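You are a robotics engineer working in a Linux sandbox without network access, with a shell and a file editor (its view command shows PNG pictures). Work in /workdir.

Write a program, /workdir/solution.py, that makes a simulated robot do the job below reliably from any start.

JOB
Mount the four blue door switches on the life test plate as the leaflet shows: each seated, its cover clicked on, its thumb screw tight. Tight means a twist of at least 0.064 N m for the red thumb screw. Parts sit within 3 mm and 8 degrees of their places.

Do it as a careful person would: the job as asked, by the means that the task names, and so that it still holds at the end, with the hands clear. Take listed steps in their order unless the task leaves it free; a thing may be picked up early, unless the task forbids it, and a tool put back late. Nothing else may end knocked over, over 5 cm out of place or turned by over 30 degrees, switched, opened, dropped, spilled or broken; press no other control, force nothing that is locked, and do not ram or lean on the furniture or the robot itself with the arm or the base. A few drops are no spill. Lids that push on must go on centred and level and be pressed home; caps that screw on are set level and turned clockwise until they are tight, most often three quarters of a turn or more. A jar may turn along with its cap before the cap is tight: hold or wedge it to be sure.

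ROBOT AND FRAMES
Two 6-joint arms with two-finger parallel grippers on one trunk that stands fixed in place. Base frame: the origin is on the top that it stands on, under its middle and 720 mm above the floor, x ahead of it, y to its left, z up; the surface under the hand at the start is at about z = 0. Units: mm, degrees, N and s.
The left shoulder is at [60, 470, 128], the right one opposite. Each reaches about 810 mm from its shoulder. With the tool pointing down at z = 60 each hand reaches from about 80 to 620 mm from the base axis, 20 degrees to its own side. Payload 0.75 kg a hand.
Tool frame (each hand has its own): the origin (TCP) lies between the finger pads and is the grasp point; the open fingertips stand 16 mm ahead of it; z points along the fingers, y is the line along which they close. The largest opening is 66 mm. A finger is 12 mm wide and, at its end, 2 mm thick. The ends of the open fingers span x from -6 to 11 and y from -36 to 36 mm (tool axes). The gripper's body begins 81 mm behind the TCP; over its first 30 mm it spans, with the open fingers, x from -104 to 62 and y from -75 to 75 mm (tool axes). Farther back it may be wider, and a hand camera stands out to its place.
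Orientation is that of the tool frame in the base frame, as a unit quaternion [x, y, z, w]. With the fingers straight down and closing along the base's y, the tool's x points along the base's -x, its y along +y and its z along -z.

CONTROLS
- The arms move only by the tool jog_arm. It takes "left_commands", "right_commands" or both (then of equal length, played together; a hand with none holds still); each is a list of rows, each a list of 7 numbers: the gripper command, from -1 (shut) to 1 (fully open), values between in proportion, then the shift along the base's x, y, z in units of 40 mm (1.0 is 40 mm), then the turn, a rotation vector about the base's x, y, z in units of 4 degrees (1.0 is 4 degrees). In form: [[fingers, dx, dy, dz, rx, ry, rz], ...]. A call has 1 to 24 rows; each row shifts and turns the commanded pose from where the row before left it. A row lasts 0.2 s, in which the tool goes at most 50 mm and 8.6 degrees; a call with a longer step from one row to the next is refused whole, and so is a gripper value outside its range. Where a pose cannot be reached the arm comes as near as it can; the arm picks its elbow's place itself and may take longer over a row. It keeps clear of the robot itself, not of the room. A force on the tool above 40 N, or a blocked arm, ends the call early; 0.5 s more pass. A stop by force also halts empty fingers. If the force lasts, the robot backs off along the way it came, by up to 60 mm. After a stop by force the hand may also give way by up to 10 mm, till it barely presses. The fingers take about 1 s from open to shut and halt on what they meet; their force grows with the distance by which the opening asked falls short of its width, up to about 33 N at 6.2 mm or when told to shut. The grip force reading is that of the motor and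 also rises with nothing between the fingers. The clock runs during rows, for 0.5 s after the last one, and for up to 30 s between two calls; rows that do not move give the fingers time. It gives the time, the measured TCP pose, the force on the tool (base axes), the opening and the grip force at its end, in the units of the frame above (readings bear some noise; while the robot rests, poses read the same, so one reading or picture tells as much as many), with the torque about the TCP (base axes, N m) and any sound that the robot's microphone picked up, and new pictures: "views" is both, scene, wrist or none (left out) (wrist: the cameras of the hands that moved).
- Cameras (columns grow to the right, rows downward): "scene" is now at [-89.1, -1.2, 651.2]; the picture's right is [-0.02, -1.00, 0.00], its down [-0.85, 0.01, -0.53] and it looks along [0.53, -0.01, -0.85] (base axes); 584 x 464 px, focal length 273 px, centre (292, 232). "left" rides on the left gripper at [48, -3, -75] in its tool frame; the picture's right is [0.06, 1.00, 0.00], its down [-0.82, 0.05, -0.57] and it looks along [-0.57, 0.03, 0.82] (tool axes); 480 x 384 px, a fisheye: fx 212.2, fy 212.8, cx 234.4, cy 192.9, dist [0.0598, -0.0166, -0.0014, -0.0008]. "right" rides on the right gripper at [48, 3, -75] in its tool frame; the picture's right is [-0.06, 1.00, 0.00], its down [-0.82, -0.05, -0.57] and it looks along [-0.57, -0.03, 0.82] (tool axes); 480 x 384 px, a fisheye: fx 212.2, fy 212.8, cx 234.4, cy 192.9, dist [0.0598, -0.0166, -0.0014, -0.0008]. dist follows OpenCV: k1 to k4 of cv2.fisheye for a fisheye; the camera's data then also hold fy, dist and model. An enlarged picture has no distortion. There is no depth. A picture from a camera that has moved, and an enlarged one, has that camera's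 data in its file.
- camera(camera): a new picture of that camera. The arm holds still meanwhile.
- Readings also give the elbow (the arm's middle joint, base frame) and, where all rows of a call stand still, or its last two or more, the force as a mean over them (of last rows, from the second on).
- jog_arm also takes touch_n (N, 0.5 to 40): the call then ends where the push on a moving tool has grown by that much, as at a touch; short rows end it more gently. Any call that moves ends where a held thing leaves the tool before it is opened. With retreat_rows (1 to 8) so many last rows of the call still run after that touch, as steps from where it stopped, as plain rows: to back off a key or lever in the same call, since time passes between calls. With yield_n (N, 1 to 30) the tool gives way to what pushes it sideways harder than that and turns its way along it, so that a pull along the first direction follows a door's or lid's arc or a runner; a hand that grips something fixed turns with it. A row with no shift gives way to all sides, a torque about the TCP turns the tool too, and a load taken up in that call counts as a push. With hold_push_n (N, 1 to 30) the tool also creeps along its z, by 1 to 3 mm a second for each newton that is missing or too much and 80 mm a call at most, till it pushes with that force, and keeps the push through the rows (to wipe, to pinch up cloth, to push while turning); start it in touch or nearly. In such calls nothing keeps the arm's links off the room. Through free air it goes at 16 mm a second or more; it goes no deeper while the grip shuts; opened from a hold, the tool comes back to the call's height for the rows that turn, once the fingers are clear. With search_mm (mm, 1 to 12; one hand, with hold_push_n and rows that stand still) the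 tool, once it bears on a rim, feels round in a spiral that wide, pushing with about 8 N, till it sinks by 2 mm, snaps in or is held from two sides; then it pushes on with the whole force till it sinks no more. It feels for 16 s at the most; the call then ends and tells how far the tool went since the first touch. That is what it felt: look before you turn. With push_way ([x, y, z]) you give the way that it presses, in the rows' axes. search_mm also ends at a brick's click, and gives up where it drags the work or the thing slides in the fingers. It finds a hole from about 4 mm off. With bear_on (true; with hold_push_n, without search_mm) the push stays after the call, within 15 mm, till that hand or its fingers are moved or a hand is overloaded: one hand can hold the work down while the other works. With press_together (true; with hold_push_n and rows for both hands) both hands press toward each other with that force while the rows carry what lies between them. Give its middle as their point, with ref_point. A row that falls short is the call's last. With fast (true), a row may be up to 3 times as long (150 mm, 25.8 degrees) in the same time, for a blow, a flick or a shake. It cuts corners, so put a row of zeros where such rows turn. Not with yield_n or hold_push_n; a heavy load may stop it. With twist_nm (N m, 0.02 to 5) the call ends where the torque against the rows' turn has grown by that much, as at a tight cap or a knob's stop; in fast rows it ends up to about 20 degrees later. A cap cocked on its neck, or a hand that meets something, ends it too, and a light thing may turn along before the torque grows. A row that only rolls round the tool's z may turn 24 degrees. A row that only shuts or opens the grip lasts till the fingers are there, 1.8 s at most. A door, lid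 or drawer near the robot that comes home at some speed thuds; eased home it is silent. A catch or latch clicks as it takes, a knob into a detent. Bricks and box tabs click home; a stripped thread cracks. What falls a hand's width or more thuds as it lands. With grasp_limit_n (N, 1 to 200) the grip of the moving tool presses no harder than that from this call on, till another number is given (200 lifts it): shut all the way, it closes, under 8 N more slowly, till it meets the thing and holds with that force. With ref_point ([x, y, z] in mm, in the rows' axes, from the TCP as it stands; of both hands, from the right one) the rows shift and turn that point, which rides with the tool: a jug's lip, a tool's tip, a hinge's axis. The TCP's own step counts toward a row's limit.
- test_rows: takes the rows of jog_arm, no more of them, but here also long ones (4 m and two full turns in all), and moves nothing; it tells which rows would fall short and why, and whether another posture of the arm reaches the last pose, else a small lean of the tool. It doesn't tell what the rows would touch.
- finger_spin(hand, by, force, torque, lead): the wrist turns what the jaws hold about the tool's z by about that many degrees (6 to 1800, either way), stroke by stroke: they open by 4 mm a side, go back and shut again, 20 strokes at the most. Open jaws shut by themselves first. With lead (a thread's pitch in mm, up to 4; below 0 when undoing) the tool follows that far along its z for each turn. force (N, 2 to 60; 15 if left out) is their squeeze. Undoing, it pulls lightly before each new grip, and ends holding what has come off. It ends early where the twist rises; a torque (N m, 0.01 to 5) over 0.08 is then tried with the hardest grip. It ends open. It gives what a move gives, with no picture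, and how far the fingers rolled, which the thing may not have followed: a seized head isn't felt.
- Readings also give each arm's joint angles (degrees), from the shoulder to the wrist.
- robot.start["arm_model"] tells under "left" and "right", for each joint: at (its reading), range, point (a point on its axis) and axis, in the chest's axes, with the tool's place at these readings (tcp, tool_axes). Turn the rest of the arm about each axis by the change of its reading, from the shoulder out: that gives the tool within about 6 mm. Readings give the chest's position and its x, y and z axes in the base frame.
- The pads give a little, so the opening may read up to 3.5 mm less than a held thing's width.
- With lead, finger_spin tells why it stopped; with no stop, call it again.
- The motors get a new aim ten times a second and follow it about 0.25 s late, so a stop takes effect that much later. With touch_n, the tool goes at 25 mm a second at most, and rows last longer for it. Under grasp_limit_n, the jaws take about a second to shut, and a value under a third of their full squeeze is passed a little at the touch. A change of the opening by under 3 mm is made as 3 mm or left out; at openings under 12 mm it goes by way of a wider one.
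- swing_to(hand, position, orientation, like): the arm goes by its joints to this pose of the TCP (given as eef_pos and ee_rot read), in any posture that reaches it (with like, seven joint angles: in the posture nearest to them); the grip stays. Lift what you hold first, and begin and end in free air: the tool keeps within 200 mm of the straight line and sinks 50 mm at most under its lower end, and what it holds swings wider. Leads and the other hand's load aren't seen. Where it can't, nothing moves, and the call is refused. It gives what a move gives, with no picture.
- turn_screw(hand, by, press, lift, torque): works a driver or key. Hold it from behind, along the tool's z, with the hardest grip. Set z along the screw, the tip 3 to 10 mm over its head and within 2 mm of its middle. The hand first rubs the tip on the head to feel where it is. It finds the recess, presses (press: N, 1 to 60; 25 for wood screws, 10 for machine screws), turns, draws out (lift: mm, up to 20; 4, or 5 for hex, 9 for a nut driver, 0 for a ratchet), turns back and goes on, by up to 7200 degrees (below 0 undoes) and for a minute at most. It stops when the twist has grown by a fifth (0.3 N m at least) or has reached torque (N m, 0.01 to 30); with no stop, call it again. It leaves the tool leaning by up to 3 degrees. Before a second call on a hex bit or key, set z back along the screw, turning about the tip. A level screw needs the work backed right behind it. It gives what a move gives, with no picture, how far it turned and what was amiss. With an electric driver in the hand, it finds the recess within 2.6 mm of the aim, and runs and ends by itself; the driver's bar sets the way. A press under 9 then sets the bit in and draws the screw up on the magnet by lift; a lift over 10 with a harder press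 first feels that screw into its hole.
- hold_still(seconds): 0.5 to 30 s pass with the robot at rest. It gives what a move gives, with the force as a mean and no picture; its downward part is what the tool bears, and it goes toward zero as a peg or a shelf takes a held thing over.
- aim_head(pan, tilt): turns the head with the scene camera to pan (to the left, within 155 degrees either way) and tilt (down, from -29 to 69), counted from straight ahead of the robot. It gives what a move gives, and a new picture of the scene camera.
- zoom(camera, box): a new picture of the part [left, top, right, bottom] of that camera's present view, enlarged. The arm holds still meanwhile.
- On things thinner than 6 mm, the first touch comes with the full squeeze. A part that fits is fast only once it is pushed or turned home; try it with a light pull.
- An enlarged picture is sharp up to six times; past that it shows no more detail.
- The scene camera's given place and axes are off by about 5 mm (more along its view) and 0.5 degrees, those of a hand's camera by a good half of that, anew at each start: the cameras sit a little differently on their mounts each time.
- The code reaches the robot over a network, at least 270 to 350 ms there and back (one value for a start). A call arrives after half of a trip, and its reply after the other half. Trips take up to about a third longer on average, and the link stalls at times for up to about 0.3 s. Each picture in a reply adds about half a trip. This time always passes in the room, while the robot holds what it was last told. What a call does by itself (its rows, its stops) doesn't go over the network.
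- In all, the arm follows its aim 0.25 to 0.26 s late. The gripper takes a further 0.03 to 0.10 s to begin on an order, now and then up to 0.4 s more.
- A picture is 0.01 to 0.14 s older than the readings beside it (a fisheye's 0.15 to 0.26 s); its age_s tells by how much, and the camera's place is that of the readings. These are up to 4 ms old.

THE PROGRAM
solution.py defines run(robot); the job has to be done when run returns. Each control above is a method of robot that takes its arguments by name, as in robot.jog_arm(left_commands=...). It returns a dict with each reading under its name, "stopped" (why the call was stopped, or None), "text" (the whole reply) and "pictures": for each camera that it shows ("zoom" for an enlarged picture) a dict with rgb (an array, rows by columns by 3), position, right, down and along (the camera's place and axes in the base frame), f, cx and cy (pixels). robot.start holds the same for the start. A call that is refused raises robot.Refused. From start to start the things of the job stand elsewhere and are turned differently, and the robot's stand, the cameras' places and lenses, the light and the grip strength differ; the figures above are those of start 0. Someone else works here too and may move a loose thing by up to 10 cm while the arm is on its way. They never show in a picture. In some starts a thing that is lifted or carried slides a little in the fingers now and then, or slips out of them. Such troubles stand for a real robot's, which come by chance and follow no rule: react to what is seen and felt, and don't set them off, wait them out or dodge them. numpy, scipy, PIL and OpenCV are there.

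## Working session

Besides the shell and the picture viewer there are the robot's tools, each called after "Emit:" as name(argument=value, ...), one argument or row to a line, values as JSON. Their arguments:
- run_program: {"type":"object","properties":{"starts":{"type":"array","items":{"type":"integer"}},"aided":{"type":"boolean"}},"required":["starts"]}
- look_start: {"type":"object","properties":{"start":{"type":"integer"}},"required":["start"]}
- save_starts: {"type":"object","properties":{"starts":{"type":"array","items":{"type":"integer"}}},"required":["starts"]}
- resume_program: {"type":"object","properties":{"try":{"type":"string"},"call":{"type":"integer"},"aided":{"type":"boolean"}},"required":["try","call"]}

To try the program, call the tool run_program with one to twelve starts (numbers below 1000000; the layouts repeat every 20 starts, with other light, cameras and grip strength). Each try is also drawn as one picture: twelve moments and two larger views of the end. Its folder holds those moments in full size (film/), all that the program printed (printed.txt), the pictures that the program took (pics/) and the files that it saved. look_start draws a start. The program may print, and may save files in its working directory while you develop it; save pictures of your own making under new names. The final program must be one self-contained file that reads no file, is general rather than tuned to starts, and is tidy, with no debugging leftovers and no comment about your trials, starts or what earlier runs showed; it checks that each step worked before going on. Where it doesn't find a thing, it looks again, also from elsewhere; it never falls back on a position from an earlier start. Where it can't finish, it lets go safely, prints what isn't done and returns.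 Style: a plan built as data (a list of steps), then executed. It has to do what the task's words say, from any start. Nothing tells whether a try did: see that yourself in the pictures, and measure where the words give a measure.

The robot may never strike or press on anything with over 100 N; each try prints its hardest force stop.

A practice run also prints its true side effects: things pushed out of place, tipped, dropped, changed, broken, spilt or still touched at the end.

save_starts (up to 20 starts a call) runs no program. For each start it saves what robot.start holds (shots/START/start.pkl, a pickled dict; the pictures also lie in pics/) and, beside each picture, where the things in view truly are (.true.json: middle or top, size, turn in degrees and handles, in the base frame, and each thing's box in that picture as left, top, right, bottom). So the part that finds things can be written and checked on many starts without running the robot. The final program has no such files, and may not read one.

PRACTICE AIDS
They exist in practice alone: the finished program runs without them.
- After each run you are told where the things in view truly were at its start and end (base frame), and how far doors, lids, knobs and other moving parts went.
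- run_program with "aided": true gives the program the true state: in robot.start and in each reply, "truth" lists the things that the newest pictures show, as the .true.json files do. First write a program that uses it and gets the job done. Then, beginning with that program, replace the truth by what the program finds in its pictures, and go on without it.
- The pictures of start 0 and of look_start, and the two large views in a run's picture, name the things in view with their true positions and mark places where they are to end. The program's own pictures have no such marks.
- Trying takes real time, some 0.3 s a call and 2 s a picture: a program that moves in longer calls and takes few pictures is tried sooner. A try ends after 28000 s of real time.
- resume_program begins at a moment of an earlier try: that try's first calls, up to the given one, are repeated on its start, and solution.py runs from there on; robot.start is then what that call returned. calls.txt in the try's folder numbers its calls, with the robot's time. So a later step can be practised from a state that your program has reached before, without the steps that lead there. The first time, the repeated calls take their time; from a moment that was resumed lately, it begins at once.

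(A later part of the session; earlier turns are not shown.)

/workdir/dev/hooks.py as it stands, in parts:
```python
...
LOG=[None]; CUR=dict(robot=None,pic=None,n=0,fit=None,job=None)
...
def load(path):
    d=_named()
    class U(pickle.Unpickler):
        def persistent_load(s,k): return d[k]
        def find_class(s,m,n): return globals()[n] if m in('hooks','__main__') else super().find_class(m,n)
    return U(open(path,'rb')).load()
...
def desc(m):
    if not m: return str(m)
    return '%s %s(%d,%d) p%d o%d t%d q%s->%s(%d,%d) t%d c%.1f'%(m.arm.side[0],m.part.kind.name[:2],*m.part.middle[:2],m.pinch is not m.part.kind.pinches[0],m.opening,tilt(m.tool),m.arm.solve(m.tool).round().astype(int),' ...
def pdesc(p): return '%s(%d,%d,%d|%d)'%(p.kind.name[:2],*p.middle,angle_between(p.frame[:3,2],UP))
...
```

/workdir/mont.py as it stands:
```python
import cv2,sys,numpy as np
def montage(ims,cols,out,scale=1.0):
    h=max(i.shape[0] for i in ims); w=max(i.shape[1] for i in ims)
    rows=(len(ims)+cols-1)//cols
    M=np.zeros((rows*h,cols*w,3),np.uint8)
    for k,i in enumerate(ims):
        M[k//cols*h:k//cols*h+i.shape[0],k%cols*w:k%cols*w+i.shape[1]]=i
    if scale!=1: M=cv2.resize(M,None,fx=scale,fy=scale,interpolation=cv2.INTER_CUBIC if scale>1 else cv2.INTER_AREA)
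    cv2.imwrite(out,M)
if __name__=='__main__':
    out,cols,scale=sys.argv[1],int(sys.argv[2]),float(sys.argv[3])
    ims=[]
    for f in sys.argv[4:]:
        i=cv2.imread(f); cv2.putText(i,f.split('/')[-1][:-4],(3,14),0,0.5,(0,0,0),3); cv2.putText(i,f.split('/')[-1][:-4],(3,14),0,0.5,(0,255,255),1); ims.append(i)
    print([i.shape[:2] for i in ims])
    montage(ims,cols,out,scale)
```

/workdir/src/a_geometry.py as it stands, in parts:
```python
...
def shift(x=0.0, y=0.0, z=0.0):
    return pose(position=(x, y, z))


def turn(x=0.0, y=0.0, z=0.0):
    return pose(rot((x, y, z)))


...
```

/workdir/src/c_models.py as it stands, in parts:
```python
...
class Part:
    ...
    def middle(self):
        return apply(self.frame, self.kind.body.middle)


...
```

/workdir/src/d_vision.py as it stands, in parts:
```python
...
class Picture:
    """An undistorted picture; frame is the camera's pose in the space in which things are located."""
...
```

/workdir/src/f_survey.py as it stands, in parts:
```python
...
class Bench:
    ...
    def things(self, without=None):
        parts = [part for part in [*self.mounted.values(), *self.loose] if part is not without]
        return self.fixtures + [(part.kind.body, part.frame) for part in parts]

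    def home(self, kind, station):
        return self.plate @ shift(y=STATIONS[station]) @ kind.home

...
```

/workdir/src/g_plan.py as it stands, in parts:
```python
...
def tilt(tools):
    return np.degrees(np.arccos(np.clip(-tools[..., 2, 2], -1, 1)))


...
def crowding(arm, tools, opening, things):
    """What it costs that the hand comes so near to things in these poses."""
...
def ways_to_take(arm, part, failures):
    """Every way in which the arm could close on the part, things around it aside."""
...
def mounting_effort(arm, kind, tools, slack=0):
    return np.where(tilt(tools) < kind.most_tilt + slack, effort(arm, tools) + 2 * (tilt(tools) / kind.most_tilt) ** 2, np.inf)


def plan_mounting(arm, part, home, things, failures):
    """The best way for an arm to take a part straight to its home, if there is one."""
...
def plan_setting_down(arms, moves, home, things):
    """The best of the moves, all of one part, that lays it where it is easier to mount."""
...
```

```bash
cd /workdir; python3 - <<'EOF'
import cv2,numpy as np
a=cv2.imread('runs/033_start22/o0168_survey.jpg'); print(a.shape)
b=[cv2.resize(cv2.imread('runs/033_start22/o%04d_around.jpg'%n),(432,432)) for n in (171,174)]
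cv2.imwrite('pics/m1.png',np.hstack([a[:864,:1100],np.vstack(b)]))
EOF
sed -n '/^ 345 /,/^ 420 /p' runs/033_start22/dev.txt | grep -v "anchor\|glide\|travel" | cut -c1-200 | sed 's/sc(147.*co(151,91,10|0)//' | head -20; grep "survey" runs/033_start22/dev.txt | head -1;  sed -n '/^ 130 /,/^ 156 /p' runs/033_start22/dev.txt | grep -v "anchor\|glide" | cut -c1-200 
```

```text
(862, 1707, 3)
 345  687.3 look around 0.0s missing [1, 0, 0] sc(148,-169,8|90) sc(433,-61,4|90) sc(237,99,6|90) sc(372,-23,8|81) co(237,-151,9|1) co(342,-131,8|0) co(139,-36,12|0) co(150,90,12|0)
 345  687.3   choose 0 None 0.0s
 345  687.3 TROUBLE seat the switch at FL : no switch is in view
 345  687.3 recover
 349  694.5 ===== 7 seat the switch at FL cpu 144
 356  694.5 survey 4.4s missing [1, 0, 0] sc(148,-169,7|90) sc(434,-61,4|90) sc(237,99,6|90) sc(372,-23,7|82) co(237,-151,9|1) co(342,-131,8|0) co(139,-35,12|0) co(150,90,12|0) fixtures 10
 359  707.9 look around 0.0s missing [1, 0, 0] sc(148,-169,7|90) sc(434,-61,4|90) sc(237,99,6|90) sc(372,-23,7|82) co(237,-151,9|1) co(342,-131,8|0) co(139,-35,12|0) co(150,90,12|0)
 362  712.1 look around 0.0s missing [1, 0, 0] sc(148,-169,7|90) sc(434,-61,4|90) sc(237,99,6|90) sc(372,-23,7|82) co(237,-151,9|1) co(342,-131,8|0) co(139,-35,12|0) co(150,90,12|0)
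 365  717.0 look around 0.0s missing [1, 0, 0] sc(148,-169,7|90) sc(434,-61,4|90) sc(237,99,6|90) sc(372,-23,7|82) co(237,-151,9|1) co(342,-131,8|0) co(139,-35,12|0) co(150,90,12|0)
 368  721.0 look around 0.0s missing [1, 0, 0] sc(148,-169,7|90) sc(434,-61,4|90) sc(237,99,6|90) sc(372,-23,7|82) co(237,-151,9|1) co(342,-131,8|0) co(139,-35,12|0) co(150,90,12|0)
 371  724.6 look around 1.0s missing [0, 0, 0] sc(148,-169,7|90) sc(434,-61,4|90) sc(237,99,6|90) sc(372,-23,7|82) co(237,-151,9|1) co(342,-131,8|0) co(139,-35,12|0) co(150,90,12|0) sw(274,216,13|16)
 371  724.6   choose 1 None 2.6s
 371  724.6 TROUBLE seat the switch at FL : no switch is within reach
 371  724.6 recover
 375  737.1 ===== 7 seat the switch at FL cpu 157
 382  737.1 survey 7.0s missing [0, 0, 0] sw(276,216,13|14) sc(148,-169,7|90) sc(434,-61,3|89) sc(237,99,6|90) sc(372,-23,7|82) co(237,-151,9|1) co(342,-132,7|0) co(139,-35,12|0) co(150,90,13|0) fixtu
 382  737.1   choose 1 l sw(276,216) p0 o34 t14 q[ 42   6 125  20  43 103]->M(307,134) t0 c1.2 0.5s
 385  754.6   inspect sw(272,214,14|14) q 0.55 0.56 0.57 0.32 0.49 0.35 0.29 0.29 0.21 0.21 0.41 0.25 0.38 moved [-4.0 -1.8  1.3] [-0.3 -0.9  0.7] low -2.4
 385  754.6   choose 1 l sw(272,214) p0 o34 t14 q[ 43   5 126  19  42 105]->M(307,134) t0 c-1.8 0.4s
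 391  767.8       opening 0 -> 16.4 moved [ 0.1 -0.2  0.1] F [-0.9  0.8 -0.2] grip 32.8
  21   14.6 survey 15.0s missing [0, 0, 0] sw(321,379,13|27) sw(408,166,12|29) sw(143,220,19|0) sw(155,231,8|82) sc(147,-168,9|90) sc(430,-61,9|90) sc(236,98,9|90) sc(370,-23,9|82) co(237,-151,9|1) co(341,-131,9|0) co(140,-36,9|0) co(151,91,9|0) fixtures 10
 133  288.7       opening 0 -> 16.6 moved [0.0 0.0 0.1] F [-0.8  0.6  0.2] grip 33.2
 135  290.9   in hand open 16.4 q 0.65 0.70 change [0.1 0.1 0.5] [ 0.1 -0.4 -0.2] centre [2.6 0.1 8.8]
 138  300.5     travel left 3 to [303.5  81.5  76.6] err [ 0.4 -0.6  1.1] 9.6s
 139  300.5   sight q0.53 [ 0.2  0.2 -0.1 -0.2 -0.3 -0.2] q [58 25 84  1 70 58]
 139  300.5   in hand open 16.4 q 0.54 0.55 0.51 0.54 0.55 0.56 0.34 0.35 change [-0.6  0.1  0.5] [-0.0 -0.8  0.4] centre [1.9 0.1 9.3]
 143  308.4   lowered to [-0.7 -0.6 14.2 -0.5 -0.3 -0.2]
 145  310.1   sight q0.51 [ 0.3  0.2 -0.0 -0.2 -0.1 -0.1] q [58 24 85  1 69 58]
 145  310.1   in hand open 16.4 q 0.53 0.53 0.51 0.54 0.53 0.36 0.31 0.34 change [-0.1 -0.0  0.3] [-0.1  0.5  0.0] centre [1.9 0.1 9.6]
 150  320.1   lowered to [-0.1 -0.1  0.1 -0.3 -0.4  0.1]
 151  321.3       opening 28.4 -> 28.4 moved [-0.0 -0.1  0.1] F [ 0.1 -0.5 -0.4] grip 0.2
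 153  323.6   sight q0.51 [ 0.4 -0.0 -0.4 -0.0  0.1 -0.1] q [58 23 84  1 72 59]
 153  323.6   check q0.47 [-0.7  0.5  0.7] [0.4 0.7 0.7]
 153  323.6 ===== 7 seat the switch at FL cpu 83
 153  323.6   choose 1 l sw(155,231) p1 o61 t4 q[ 69  -4 140  -1  39 -65]->S(160,225) t4 c32.1 0.6s
 155  331.6     travel left 1 to [147.4 230.4  64.2] err [-0.4  0.2 -1.1] 8.0s
 156  331.6   inspect sw(155,231,8|78) q 0.01 0.02 0.01 0.01 0.03 0.01 0.01 0.01 0.01 0.02 0.04 0.00 moved [0.0 0.0 0.0] [0.0 0.0 0.0] low -3.6Traceback (most recent call last):
  File "<stdin>", line 4, in <module>
    return _nx.concatenate(arrs, 1, dtype=dtype, casting=casting)
           ~~~~~~~~~~~~~~~^^^^^^^^^^^^^^^^^^^^^^^^^^^^^^^^^^^^^^^
ValueError: all the input array dimensions except for the concatenation axis must match exactly, but along dimension 0, the array at index 0 has size 862 and the array at index 1 has size 864
```

View /workdir/pics/m1.png

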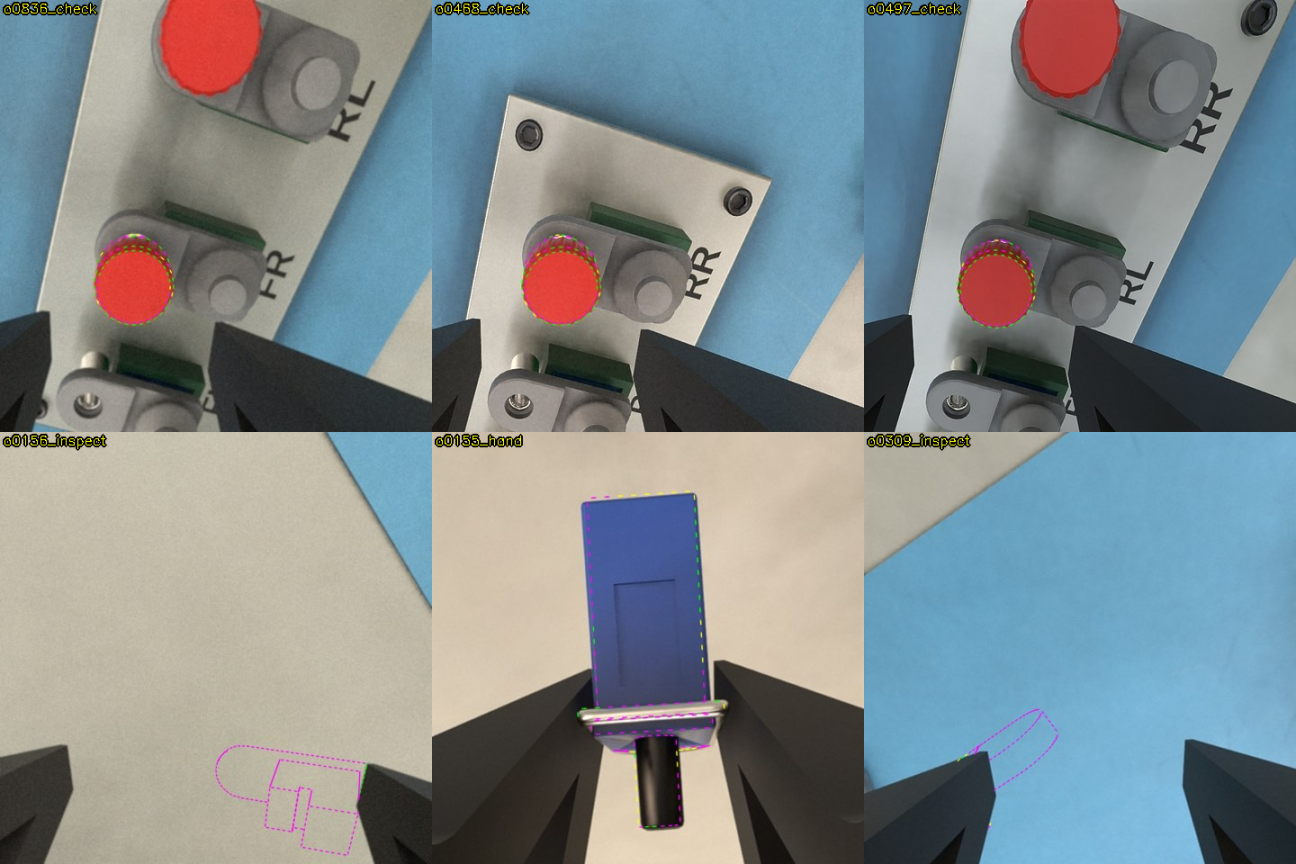

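```bash
cd /workdir; python3 - <<'EOF'
import cv2,numpy as np
a=cv2.imread('runs/033_start22/o0021_survey.jpg')[100:560,300:1000]; c=cv2.imread('runs/033_start22/o0168_survey.jpg')[100:560,300:1000]
b=[cv2.resize(cv2.imread('runs/033_start22/o%04d_around.jpg'%n),(460,460)) for n in (171,180)]
cv2.imwrite('pics/m1.png',np.hstack([np.vstack([a,c]),np.vstack(b)]))
EOF
```

```text
(no output)
```

View /workdir/pics/m1.png

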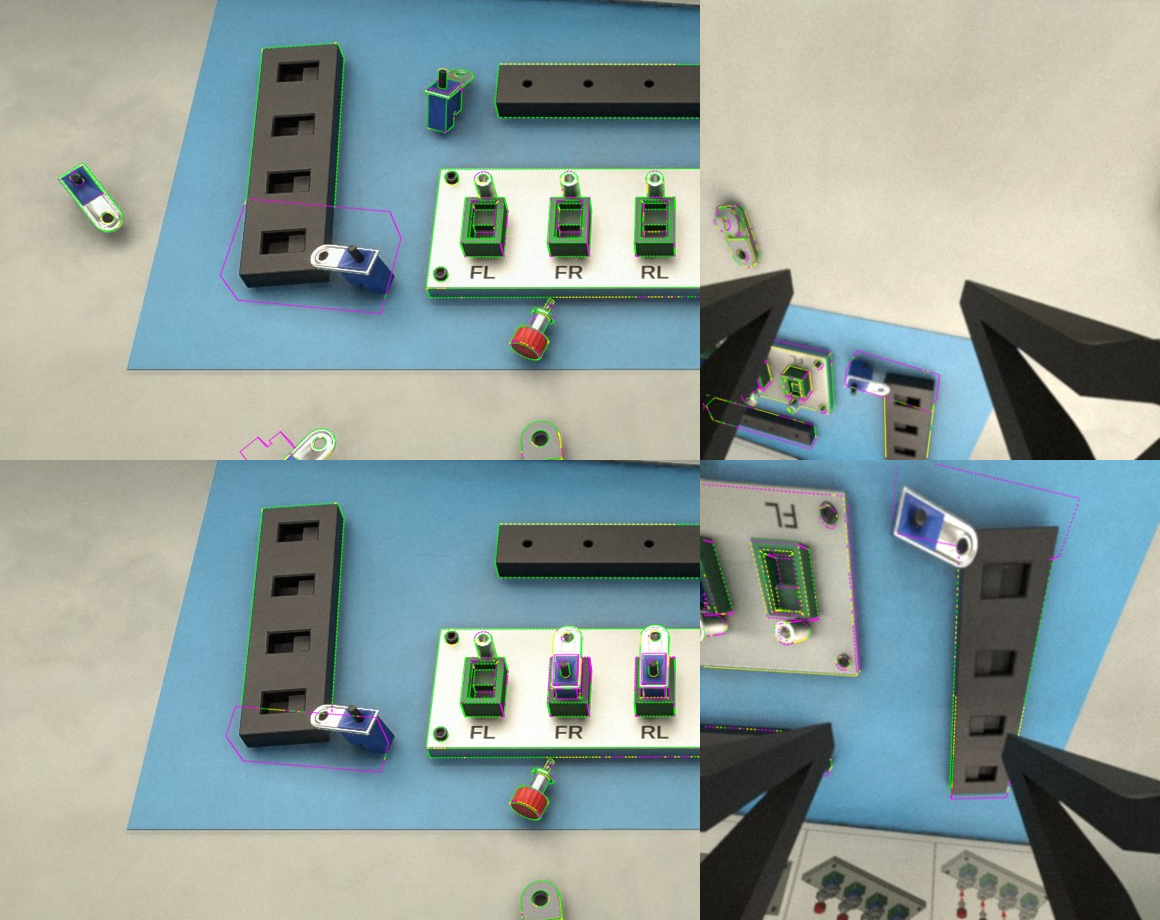

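```bash
cd /workdir; f(){ sed -n "/^ *$2 /,/^ *$3 /p" runs/033_start$1/dev.txt | grep -v "anchor" | cut -c1-190 | sed 's/  */ /g'; }; grep -n "choose\|inspect\|TROUBLE" runs/033_start26/dev.txt | awk -F: '$2+0>140 && $2+0<235' | cut -c1-170 | sed 's/  */ /g'; f 26 154 160 | grep glide; echo; grep "choose\|inspect\|TROUBLE" runs/033_start24/dev.txt | awk '$1>474 && $1<535' | cut -c1-170| sed 's/  */ /g'; f 24 479 485 | grep glide; ls runs/033_start26/*inspect.jpg | tr '\n' ' ' | sed 's#runs/033_start26/##g'
```

```text
142: 146 333.4 choose 1 l sw(365,-10) p0 o27 t14 q[ 59 40 69 -4 56 -165]->M(317,135) t4 c17.8 0.3s
147: 153 352.4 inspect sw(364,-10,12|19) q 0.68 0.68 0.50 moved [-1.0 0.1 -0.4] [ 0.9 -0.8 0.6] low -2.8
148: 153 352.4 choose 1 l sw(364,-10) p0 o34 t9 q[ 60 44 61 -4 65 -165]->M(317,135) t10 c13.4 0.8s
156: 160 365.6 TROUBLE seat the switch at FL : the fingers do not get round the switch
165: 173 379.4 choose 1 l sw(365,-10) p0 o34 t10 q[59 44 60 -3 66 14]->M(317,135) t9 c21.7 0.6s
168: 176 399.0 inspect sw(364,-10,14|20) q 0.80 0.79 0.66 moved [-1.0 -0.2 1.3] [-0.6 -0.3 -0.2] low -1.1
169: 176 399.0 choose 1 l sw(364,-10) p0 o34 t15 q[60 40 68 -4 56 15]->M(317,135) t4 c18.5 0.6s
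177: 183 411.6 TROUBLE seat the switch at FL : the fingers do not get round the switch
186: 195 422.6 choose 1 l sw(364,-10) p0 o27 t19 q[ 60 37 75 -6 48 -163]->M(317,135) t0 c21.7 0.6s
189: 199 446.9 inspect sw(364,-10,12|20) q 0.78 0.78 0.53 moved [-0.4 -0.2 -1.3] [ 0.6 -0.9 0.4] low -2.7
190: 199 446.9 choose 1 l sw(364,-10) p0 o34 t10 q[ 60 43 61 -4 65 -165]->M(317,135) t10 c18.5 0.6s
198: 206 459.8 TROUBLE seat the switch at FL : the fingers do not get round the switch
207: 219 473.8 choose 1 r sw(365,-10) p0 o27 t14 q[ 51 43 63 14 74 -90]->S(210,-50) t6 c6.7 4.6s
210: 222 496.0 inspect sw(363,-9,13|19) q 0.64 0.55 0.62 0.33 0.41 0.36 0.44 moved [-2.1 0.8 0.7] [1.0 0.1 0.9] low -2.0
211: 222 496.0 choose 1 r sw(363,-9) p0 o34 t15 q[ 50 43 64 15 73 -91]->S(210,-50) t6 c4.7 5.1s
 154 355.9 glide z56.5 err [-1.0 -0.1 2.1] F [-2.5 3.2 -0.6] open 34.5
 155 358.0 glide z40.8 err [ 1.3 -0.5 1.8] F [-0.1 0.4 0.8] open 34.5
 156 359.6 glide z31.9 err [ 2.1 -0.5 5.6] F [0.2 2.3 1.4] open 34.5
 157 361.1 glide z29.0 err [ 2.3 -1.4 8.2] F [-1.9 4.1 7.2] open 34.2
 158 362.6 glide z29.0 err [ 2.4 -1.7 8.2] F [-0.1 1.6 4.7] open 34.2
 159 364.1 glide z29.0 err [ 2.4 -1.5 8.2] F [-0.1 1.2 7.1] open 34.5
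 160 365.6 glide z29.0 err [ 2.5 -1.7 8.1] F [0.7 1.7 7.3] open 34.2

 475 985.9 choose 3 l sc(263,7) p0 o30 t36 q[ 52 24 106 56 36 90]->M(223,26) t45 c15.9 2.8s
 478 995.1 inspect sc(264,7,9|89) q 0.58 0.56 0.58 0.31 0.57 moved [ 0.9 -0.2 -0.0] [-8.4 2.2 -3.5] low -0.5
 478 995.1 choose 1 l sc(264,7) p0 o37 t29 q[ 53 25 101 43 41 100]->M(223,26) t59 c16.6 1.5s
 485 1009.4 TROUBLE put in the screw at RL : the fingers do not get round the screw
 498 1024.1 choose 3 l sc(263,7) p0 o30 t36 q[ 52 24 106 57 37 88]->M(223,26) t45 c21.0 3.1s
 501 1041.8 inspect sc(264,7,9|89) q 0.58 0.57 0.58 0.29 0.57 moved [ 0.9 -0.1 0.1] [-7.6 2.6 -3.0] low -0.5
 501 1041.8 choose 1 l sc(264,7) p0 o37 t29 q[ 53 25 101 43 41 100]->M(223,26) t59 c21.6 1.9s
 508 1056.4 TROUBLE put in the screw at RL : the fingers do not get round the screw
 521 1071.0 choose 3 l sc(260,318) p0 o37 t5 q[ 32 2 132 7 50 16]->S(110,150) t4 c11.1 12.9s
 524 1096.5 inspect sc(257,316,8|90) q 0.55 0.55 0.65 0.63 0.62 moved [-2.7 -1.6 2.8] [-4.1 1.2 1.0] low -1.0
 524 1096.5 choose 1 l sc(257,316) p0 o30 t33 q[ 36 19 113 3 81 -153]->M(223,26) t59 c20.8 0.6s
 527 1105.5 inspect sc(257,317,9|90) q 0.69 0.44 0.67 moved [-0.6 0.3 0.1] [ 0.0 0.1 -0.4] low -0.9
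 527 1105.5 choose 1 l sc(257,317) p0 o30 t33 q[ 36 19 113 3 81 -154]->M(223,26) t59 c17.8 0.6s
 479 999.9 glide z42.0 err [ 0.4 -0.1 0.5] F [-0.5 2.7 0.3] open 37.2
 480 1001.8 glide z28.1 err [ 0.1 -0.0 0.6] F [-1.4 1.7 1.3] open 37.2
 481 1003.3 glide z20.3 err [2.5 1.3 2.2] F [-0.9 2.2 0.8] open 37.2
 482 1004.8 glide z17.7 err [3.5 0.5 4.2] F [-1.5 5.2 4.4] open 36.9
 483 1006.4 glide z17.7 err [ 3.7 -0.2 4.0] F [0.6 2.1 2.5] open 37.2
 484 1007.9 glide z17.7 err [ 3.6 -0.1 3.8] F [1.9 0.6 5.2] open 36.9
 485 1009.4 glide z17.7 err [ 3.5 -0.1 3.8] F [1.0 1.4 3.8] open 36.9
o0076_inspect.jpg o0098_inspect.jpg o0122_inspect.jpg o0153_inspect.jpg o0176_inspect.jpg o0199_inspect.jpg o0222_inspect.jpg o0244_inspect.jpg o0281_inspect.jpg o0309_inspect.jpg o0324_inspect.jpg o0349_inspect.jpg o0373_inspect.jpg o0403_inspect.jpg o0424_inspect.jpg o0459_inspect.jpg o0543_inspect.jpg o0620_inspect.jpg o0691_inspect.jpg o0711_inspect.jpg o0714_inspect.jpg 
```

```bash
cd /workdir; for s in 22 23 24 25 26 28 29 30; do echo "--- $s"; awk '/=====/{st=$4} st>=4&&st<=7&&/lowered/{gsub(/[][]/," "); printf "(%s %s %s) ",$5,$6,$7} END{print ""}' runs/033_start$s/dev.txt;  awk '/=====/{st=$4} st>=8&&st<=11&&/lowered/{gsub(/[][]/," "); printf "(%s %s %s) ",$5,$6,$7} st>=8&&st<=11&&/push/{printf "p%s ",$4} /click/&&/heard/{printf "C"} END{print ""}' runs/033_start$s/dev.txt; awk '/=====/{st=$4} /TROUBLE tighten/{exit} st>=12&&/lowered/{gsub(/[][]/," "); printf "(%s %s %s) ",$5,$6,$7} END{print ""}' runs/033_start$s/dev.txt; done
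```

```text
--- 22
(-0.2 0.4 11.5) (-0.0 0.2 0.5) (0.0 -0.4 0.8) (-0.7 -0.6 14.2) (-0.1 -0.1 0.1) (3.0 0.1 9.1) (0.8 0.6 0.0) 
(-0.0 0.0 1.5) p30 C(1.1 0.0 8.0) p22 (-0.2 0.2 1.6) p30 C(-0.5 0.1 1.4) p30 
(-0.4 -0.7 0.1) (-0.1 0.9 -1.1) (-0.3 0.3 -0.7) 
--- 23
(-0.2 0.3 0.3) (-0.3 -0.0 0.3) (-0.3 0.2 0.4) (0.0 0.4 -0.0) 
C(0.1 -1.0 4.2) p30 (-0.5 -0.3 2.2) p30 (0.7 -1.1 2.3) p30 (-1.0 0.6 1.1) p30 
(-1.0 0.3 0.9) (-1.0 -0.0 2.5) (-0.5 -1.1 -0.3) (-0.4 0.4 -0.4) 
--- 24
(0.1 0.6 0.4) (0.4 0.2 0.5) (0.3 -0.2 0.3) (-1.3 0.4 0.4) 
C(0.0 -0.1 4.6) p30 (0.2 -0.6 4.4) p30 (0.3 0.7 4.0) p30 p22 p30 (-0.6 0.9 1.2) p30 
(-0.4 0.1 -0.1) (-0.1 0.9 -0.7) (0.2 0.0 0.8) (-0.3 0.9 0.1) 
--- 25
(-0.6 0.5 1.4) (-0.5 0.2 0.2) (-0.1 0.2 0.5) (-0.3 -0.1 0.0) 
(-0.8 -0.5 1.5) p30 C(-0.2 -0.3 4.8) p30 C(-0.1 -0.3 4.7) p30 (0.1 0.5 1.5) p30 
(-0.0 -0.3 -1.3) 
--- 26
(-0.1 0.1 0.4) (-0.2 0.5 0.1) (0.8 -0.3 -0.4) (-0.3 -0.5 0.3) 
C(0.1 -0.4 5.0) p30 (-0.6 -1.8 2.0) p30 (0.4 0.4 1.2) p30 (0.3 0.1 1.0) p30 
(0.1 -0.0 0.6) (1.6 0.6 -0.2) (-0.3 -0.0 2.8) (0.5 0.6 -0.4) 
--- 28
(0.2 -0.0 0.6) (-0.2 0.3 0.4) (-0.1 0.5 -0.2) (-0.9 0.0 1.8) 
C(0.4 -0.4 4.5) p30 C(-0.1 -0.6 4.0) p30 (-0.6 -0.1 1.8) p30 (-0.3 -0.3 1.2) p30 
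(-0.8 1.0 -0.2) (0.3 1.2 -1.5) (-1.1 0.9 -0.7) (-1.1 1.3 -0.9) 
--- 29
(-0.1 -0.5 0.3) (-0.1 0.8 0.3) (-0.5 0.7 1.9) (0.3 0.3 1.0) 
(0.1 0.1 2.8) p30 C(0.4 0.8 4.1) p30 p22 C(-1.1 0.3 4.3) p30 C(0.1 0.1 4.1) p30 
(-0.5 -0.4 -0.0) (0.3 1.5 -1.7) (0.4 -1.2 -1.0) (-0.8 -0.5 1.3) 
--- 30
(-0.7 0.1 0.4) (0.2 0.6 -0.4) (-0.2 0.4 0.0) (0.3 0.3 -0.0) 
(-0.8 -0.3 3.1) p30 C(-0.0 -0.4 1.6) p30 (0.0 0.1 0.9) p30 C(-0.4 0.1 2.8) p30 
(0.1 0.1 -0.4) 
```

```bash
cd /workdir; python3 mont.py pics/m1.png 3 0.9 runs/033_start26/o0153_inspect.jpg runs/033_start26/o0222_inspect.jpg runs/033_start24/o0478_inspect.jpg runs/033_start22/o0139_hand.jpg runs/033_start22/o0139_sight.jpg runs/033_start22/o0153_check.jpg;  grep "choose\|inspect\|TROUBLE\|in hand" runs/033_start25/dev.txt | awk '$1>110 && $1<245' | cut -c1-170| sed 's/  */ /g'
```

```text
[(480, 480), (480, 480), (480, 480), (480, 480), (480, 480), (480, 480)]
 115 238.5 in hand open 16.3 q 0.67 0.67 change [-0.2 0.2 0.6] [-0.2 -0.5 -0.1] centre [2.3 0.2 8.9]
 118 246.4 in hand open 16.3 q 0.59 0.60 change [-0.1 -0.0 0.0] [-0.1 -0.1 -0.0] centre [2.3 0.2 9.0]
 131 265.0 choose 2 l sw(375,174) p0 o34 t4 q[46 24 95 -4 63 -1]->S(385,200) t24 c1.9 2.3s
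 134 271.8 inspect sw(373,174,13|29) q 0.60 0.60 0.61 0.60 0.33 0.32 0.58 moved [-2.0 -0.3 1.2] [-0.1 0.2 -1.2] low -0.1
 134 271.8 choose 1 l sw(373,174) p0 o34 t4 q[46 24 96 -4 63 -2]->S(385,200) t25 c-1.1 2.1s
 141 285.7 in hand open 16.3 q 0.51 0.54 0.47 0.51 0.54 0.55 0.50 0.28 change [ 0.3 0.2 -0.3] [-0.9 0.4 -0.1] centre [2.8 0.2 8.0]
 148 299.2 choose 2 l sw(385,200) p0 o34 t0 q[ 43 19 103 -3 56 44]->M(219,78) t0 c1.8 0.2s
 151 303.3 inspect sw(394,200,13|29) q 0.33 0.33 0.59 0.24 0.24 0.30 0.58 moved [ 9.2 0.6 -6.4] [ 0.0 29.1 0.2] low 0.1
 151 303.3 choose 1 l sw(394,200) p0 o34 t5 q[ 43 19 104 -9 51 48]->S(385,200) t35 c-0.3 1.2s
 159 317.8 in hand open 16.3 q 0.49 0.45 0.45 0.48 0.49 0.45 0.31 0.24 change [1.0 0.1 0.2] [ 0.3 1.1 -0.4] centre [3.5 0.1 8.5]
 166 330.0 choose 2 l sw(385,200) p0 o34 t0 q[ 43 19 103 -3 56 44]->M(219,78) t0 c1.8 0.2s
 169 334.4 inspect sw(397,200,12|29) q 0.29 0.32 0.62 0.26 0.26 0.32 0.60 moved [12.2 0.1 -6.7] [-0.1 29.2 0.3] low -0.1
 169 334.4 choose 1 l sw(397,200) p0 o34 t10 q[ 45 17 107 -14 46 53]->S(385,200) t11 c0.1 1.3s
 176 347.5 in hand open 16.3 q 0.41 0.47 0.41 0.34 0.51 0.41 0.32 0.24 change [ 2.3 0.1 -1.3] [ 0.0 1.6 -0.6] centre [4.8 0.1 7.0]
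 183 359.0 choose 2 l sw(385,200) p0 o34 t6 q[ 44 18 106 -9 50 49]->S(385,200) t35 c-0.3 1.6s
 186 363.2 inspect sw(386,200,12|29) q 0.58 0.59 0.59 0.22 0.27 0.31 0.57 moved [ 1.4 0.3 -0.2] [0.0 0.2 0.1] low -0.2
 186 363.2 choose 1 l sw(386,200) p0 o34 t5 q[ 44 18 106 -8 51 49]->S(385,200) t35 c-0.3 1.4s
 193 376.4 in hand open 16.3 q 0.49 0.46 0.43 0.47 0.49 0.47 0.30 0.27 change [ 0.9 0.1 -0.1] [ 0.2 0.8 -0.2] centre [3.4 0.1 8.2]
 200 388.9 choose 2 l sw(385,200) p0 o34 t0 q[ 43 19 103 -3 56 44]->M(219,78) t0 c1.8 0.2s
 203 393.6 inspect sw(397,201,13|29) q 0.32 0.32 0.57 0.21 0.23 0.32 0.22 0.15 0.16 0.19 0.43 0.27 0.56 moved [12.6 1.4 -6.5] [-0.3 29.2 0.9] low 0.0
 203 393.6 choose 1 l sw(397,201) p0 o34 t10 q[ 45 17 107 -14 46 54]->S(385,200) t11 c0.1 1.2s
 210 407.7 in hand open 16.3 q 0.50 0.48 0.45 0.33 0.51 0.44 0.32 0.25 change [ 0.1 0.1 -0.4] [ 0.7 0.7 -0.5] centre [2.6 0.1 7.9]
 217 419.1 TROUBLE seat the switch at FR : the switch does not go into its place
 231 428.7 choose 2 l sw(387,201) p0 o34 t6 q[ 45 17 107 -9 50 -130]->S(385,225) t35 c2.8 1.5s
 235 450.1 inspect sw(386,200,12|27) q 0.59 0.59 0.58 0.19 0.34 0.30 0.51 moved [-0.9 -0.7 -0.5] [-0.8 -0.9 0.1] low -1.2
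 235 450.1 choose 1 l sw(386,200) p0 o34 t7 q[ 45 17 108 -10 48 -129]->S(385,225) t35 c-0.1 1.4s
 242 463.3 in hand open 16.3 q 0.55 0.55 0.50 0.56 0.56 0.58 0.46 0.35 change [-0.1 0.3 0.1] [ 0.3 -0.5 -0.1] centre [2.4 0.3 8.4]
```

View /workdir/pics/m1.png

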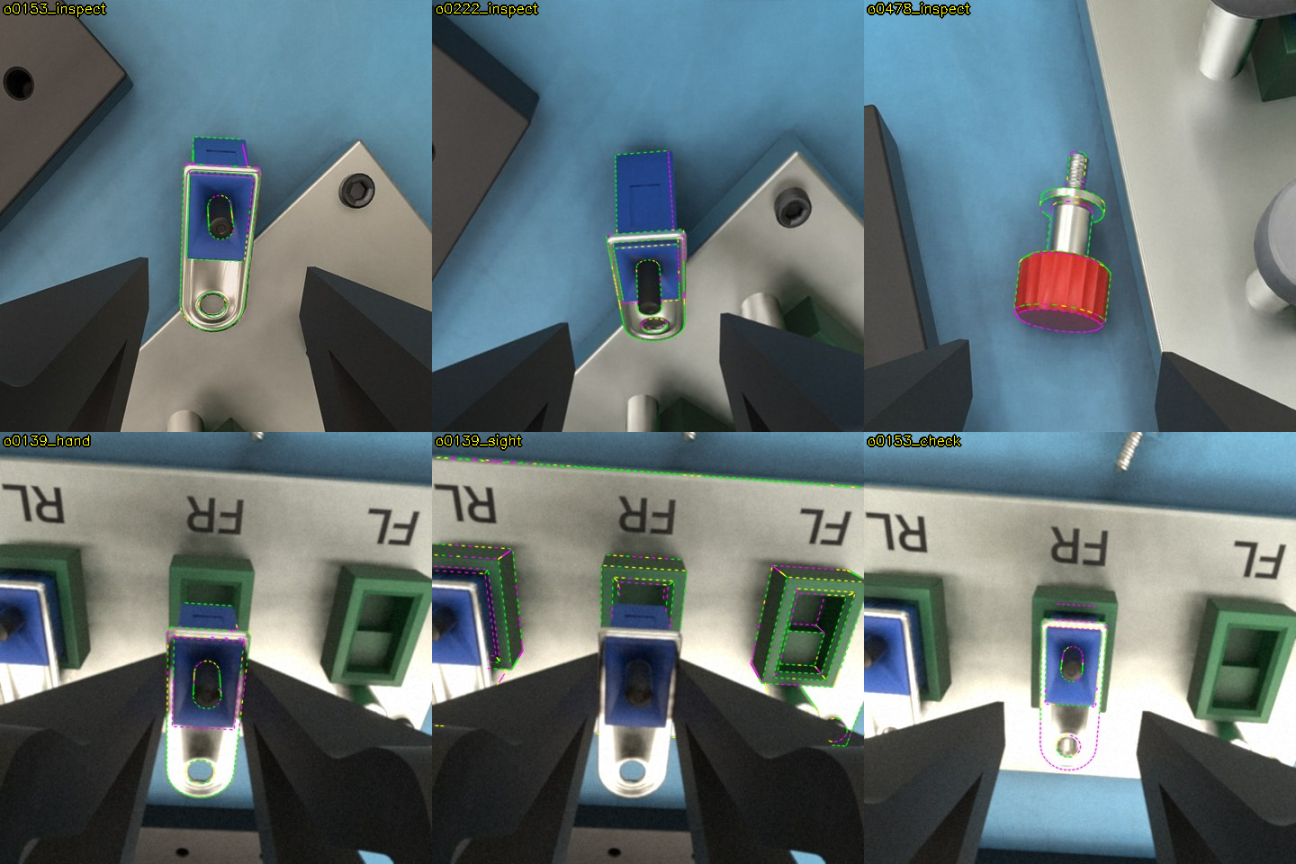

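```bash
cd /workdir; ls runs/033_start25/ck* | head -9 | tr '\n' ' '; cat > dev/off.py <<'EOF'
import sys,os; sys.path.insert(0,'/workdir/dev'); os.environ['OMP_NUM_THREADS']=os.environ['OPENBLAS_NUM_THREADS']='1'
from hooks import *
import hooks
class R: start=pickle.load(open('/workdir/shots/0/start.pkl','rb')); n=0; clock=0; Refused=KeyError
CUR['robot']=R; LOG[0]=sys.stdout
def kept(path):
    p,*rest=load(path); return (Picture(cv2.imdecode(p[0],1),*p[1:]),*rest)
KIND={k.name:k for k in KINDS}
EOF
cat > dev/dbg3.py <<'EOF'
from off import *
n,done,job=load('/workdir/runs/033_start25/ck0131.pkl')
b=job.bench; home=b.home(SWITCH,'FR'); arms=list(job.arms.values())
print([pdesc(p) for p in b.loose if p.kind is SWITCH])
part=[p for p in b.loose if p.kind is SWITCH and abs(p.middle[0]-375)<10][0]
for hop in range(4):
    print('yaw %.0f'%np.degrees(np.arctan2(part.frame[1,0],part.frame[0,0])),pdesc(part))
    for a in arms:
        ms=[m for m in ways_to_take(a,part,[]) if m.pinch is SWITCH.pinches[0]]
        if ms:
            on=mounting_effort(a,SWITCH,home@np.array([m.grasp for m in ms])); 
            print('  ',a.side,[(int(tilt(m.tool)),round(m.cost,1),round(o,1),round(float(crowding(a,[m.tool,m.hover],34,b.things(part))),1)) for m,o in zip(ms,on) if np.isfinite(o)])
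        print('  ',desc(plan_mounting(a,part,home,b.things(part),[])))
    m=plan_setting_down(arms,[m for a in arms for m in ways_to_take(a,part,[])],home,b.things(part)); print(desc(m))
    part.frame=m.goal
    if tilt(DOWN@m.goal)<5: part.frame=shift(9,0,-6)@m.goal@turn(y=29)
EOF
cd dev; python3 dbg3.py 2>&1 | sed 's/np.float64//g' | cut -c1-250
```

```text
runs/033_start25/ck0000.pkl runs/033_start25/ck0006.pkl runs/033_start25/ck0025.pkl runs/033_start25/ck0045.pkl runs/033_start25/ck0066.pkl runs/033_start25/ck0104.pkl runs/033_start25/ck0131.pkl runs/033_start25/ck0222.pkl runs/033_start25/ck0324.pkl ['sw(375,174,11|29)', 'sw(49,112,20|6)']
yaw -48 sw(375,174,11|29)
   left [(29, (1.4), (0.0), inf), (34, (2.3), (0.2), inf), (39, (4.9), (0.6), inf), (24, (0.9), (1.2), inf)]
   None
   None
l sw(375,174) p0 o34 t4 q[46 24 95 -4 63 -1]->S(385,200) t24 c1.9
yaw 0 sw(401,200,4|28)
   left [(29, (1.3), (0.0), inf), (29, (9.3), (0.0), inf), (34, (1.8), (0.2), inf), (34, (9.8), (0.2), inf), (39, (2.4), (0.6), inf), (39, (10.4), (0.6), inf), (44, (4.9), (1.4), inf), (44, (11.6), (1.4), inf), (49, (13.9), (2.5), inf), (23, (0.9), (
   None
   None
l sw(401,200) p0 o34 t6 q[  43   20  104   -9   49 -132]->S(385,200) t35 c2.8
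yaw 0 sw(401,200,4|28)
   left [(29, (1.3), (0.0), inf), (29, (9.3), (0.0), inf), (34, (1.8), (0.2), inf), (34, (9.8), (0.2), inf), (39, (2.4), (0.6), inf), (39, (10.4), (0.6), inf), (44, (4.9), (1.4), inf), (44, (11.6), (1.4), inf), (49, (13.9), (2.5), inf), (23, (0.9), (
   None
   None
l sw(401,200) p0 o34 t6 q[  43   20  104   -9   49 -132]->S(385,200) t35 c2.8
yaw 0 sw(401,200,4|28)
   left [(29, (1.3), (0.0), inf), (29, (9.3), (0.0), inf), (34, (1.8), (0.2), inf), (34, (9.8), (0.2), inf), (39, (2.4), (0.6), inf), (39, (10.4), (0.6), inf), (44, (4.9), (1.4), inf), (44, (11.6), (1.4), inf), (49, (13.9), (2.5), inf), (23, (0.9), (
   None
   None
l sw(401,200) p0 o34 t6 q[  43   20  104   -9   49 -132]->S(385,200) t35 c2.8
```

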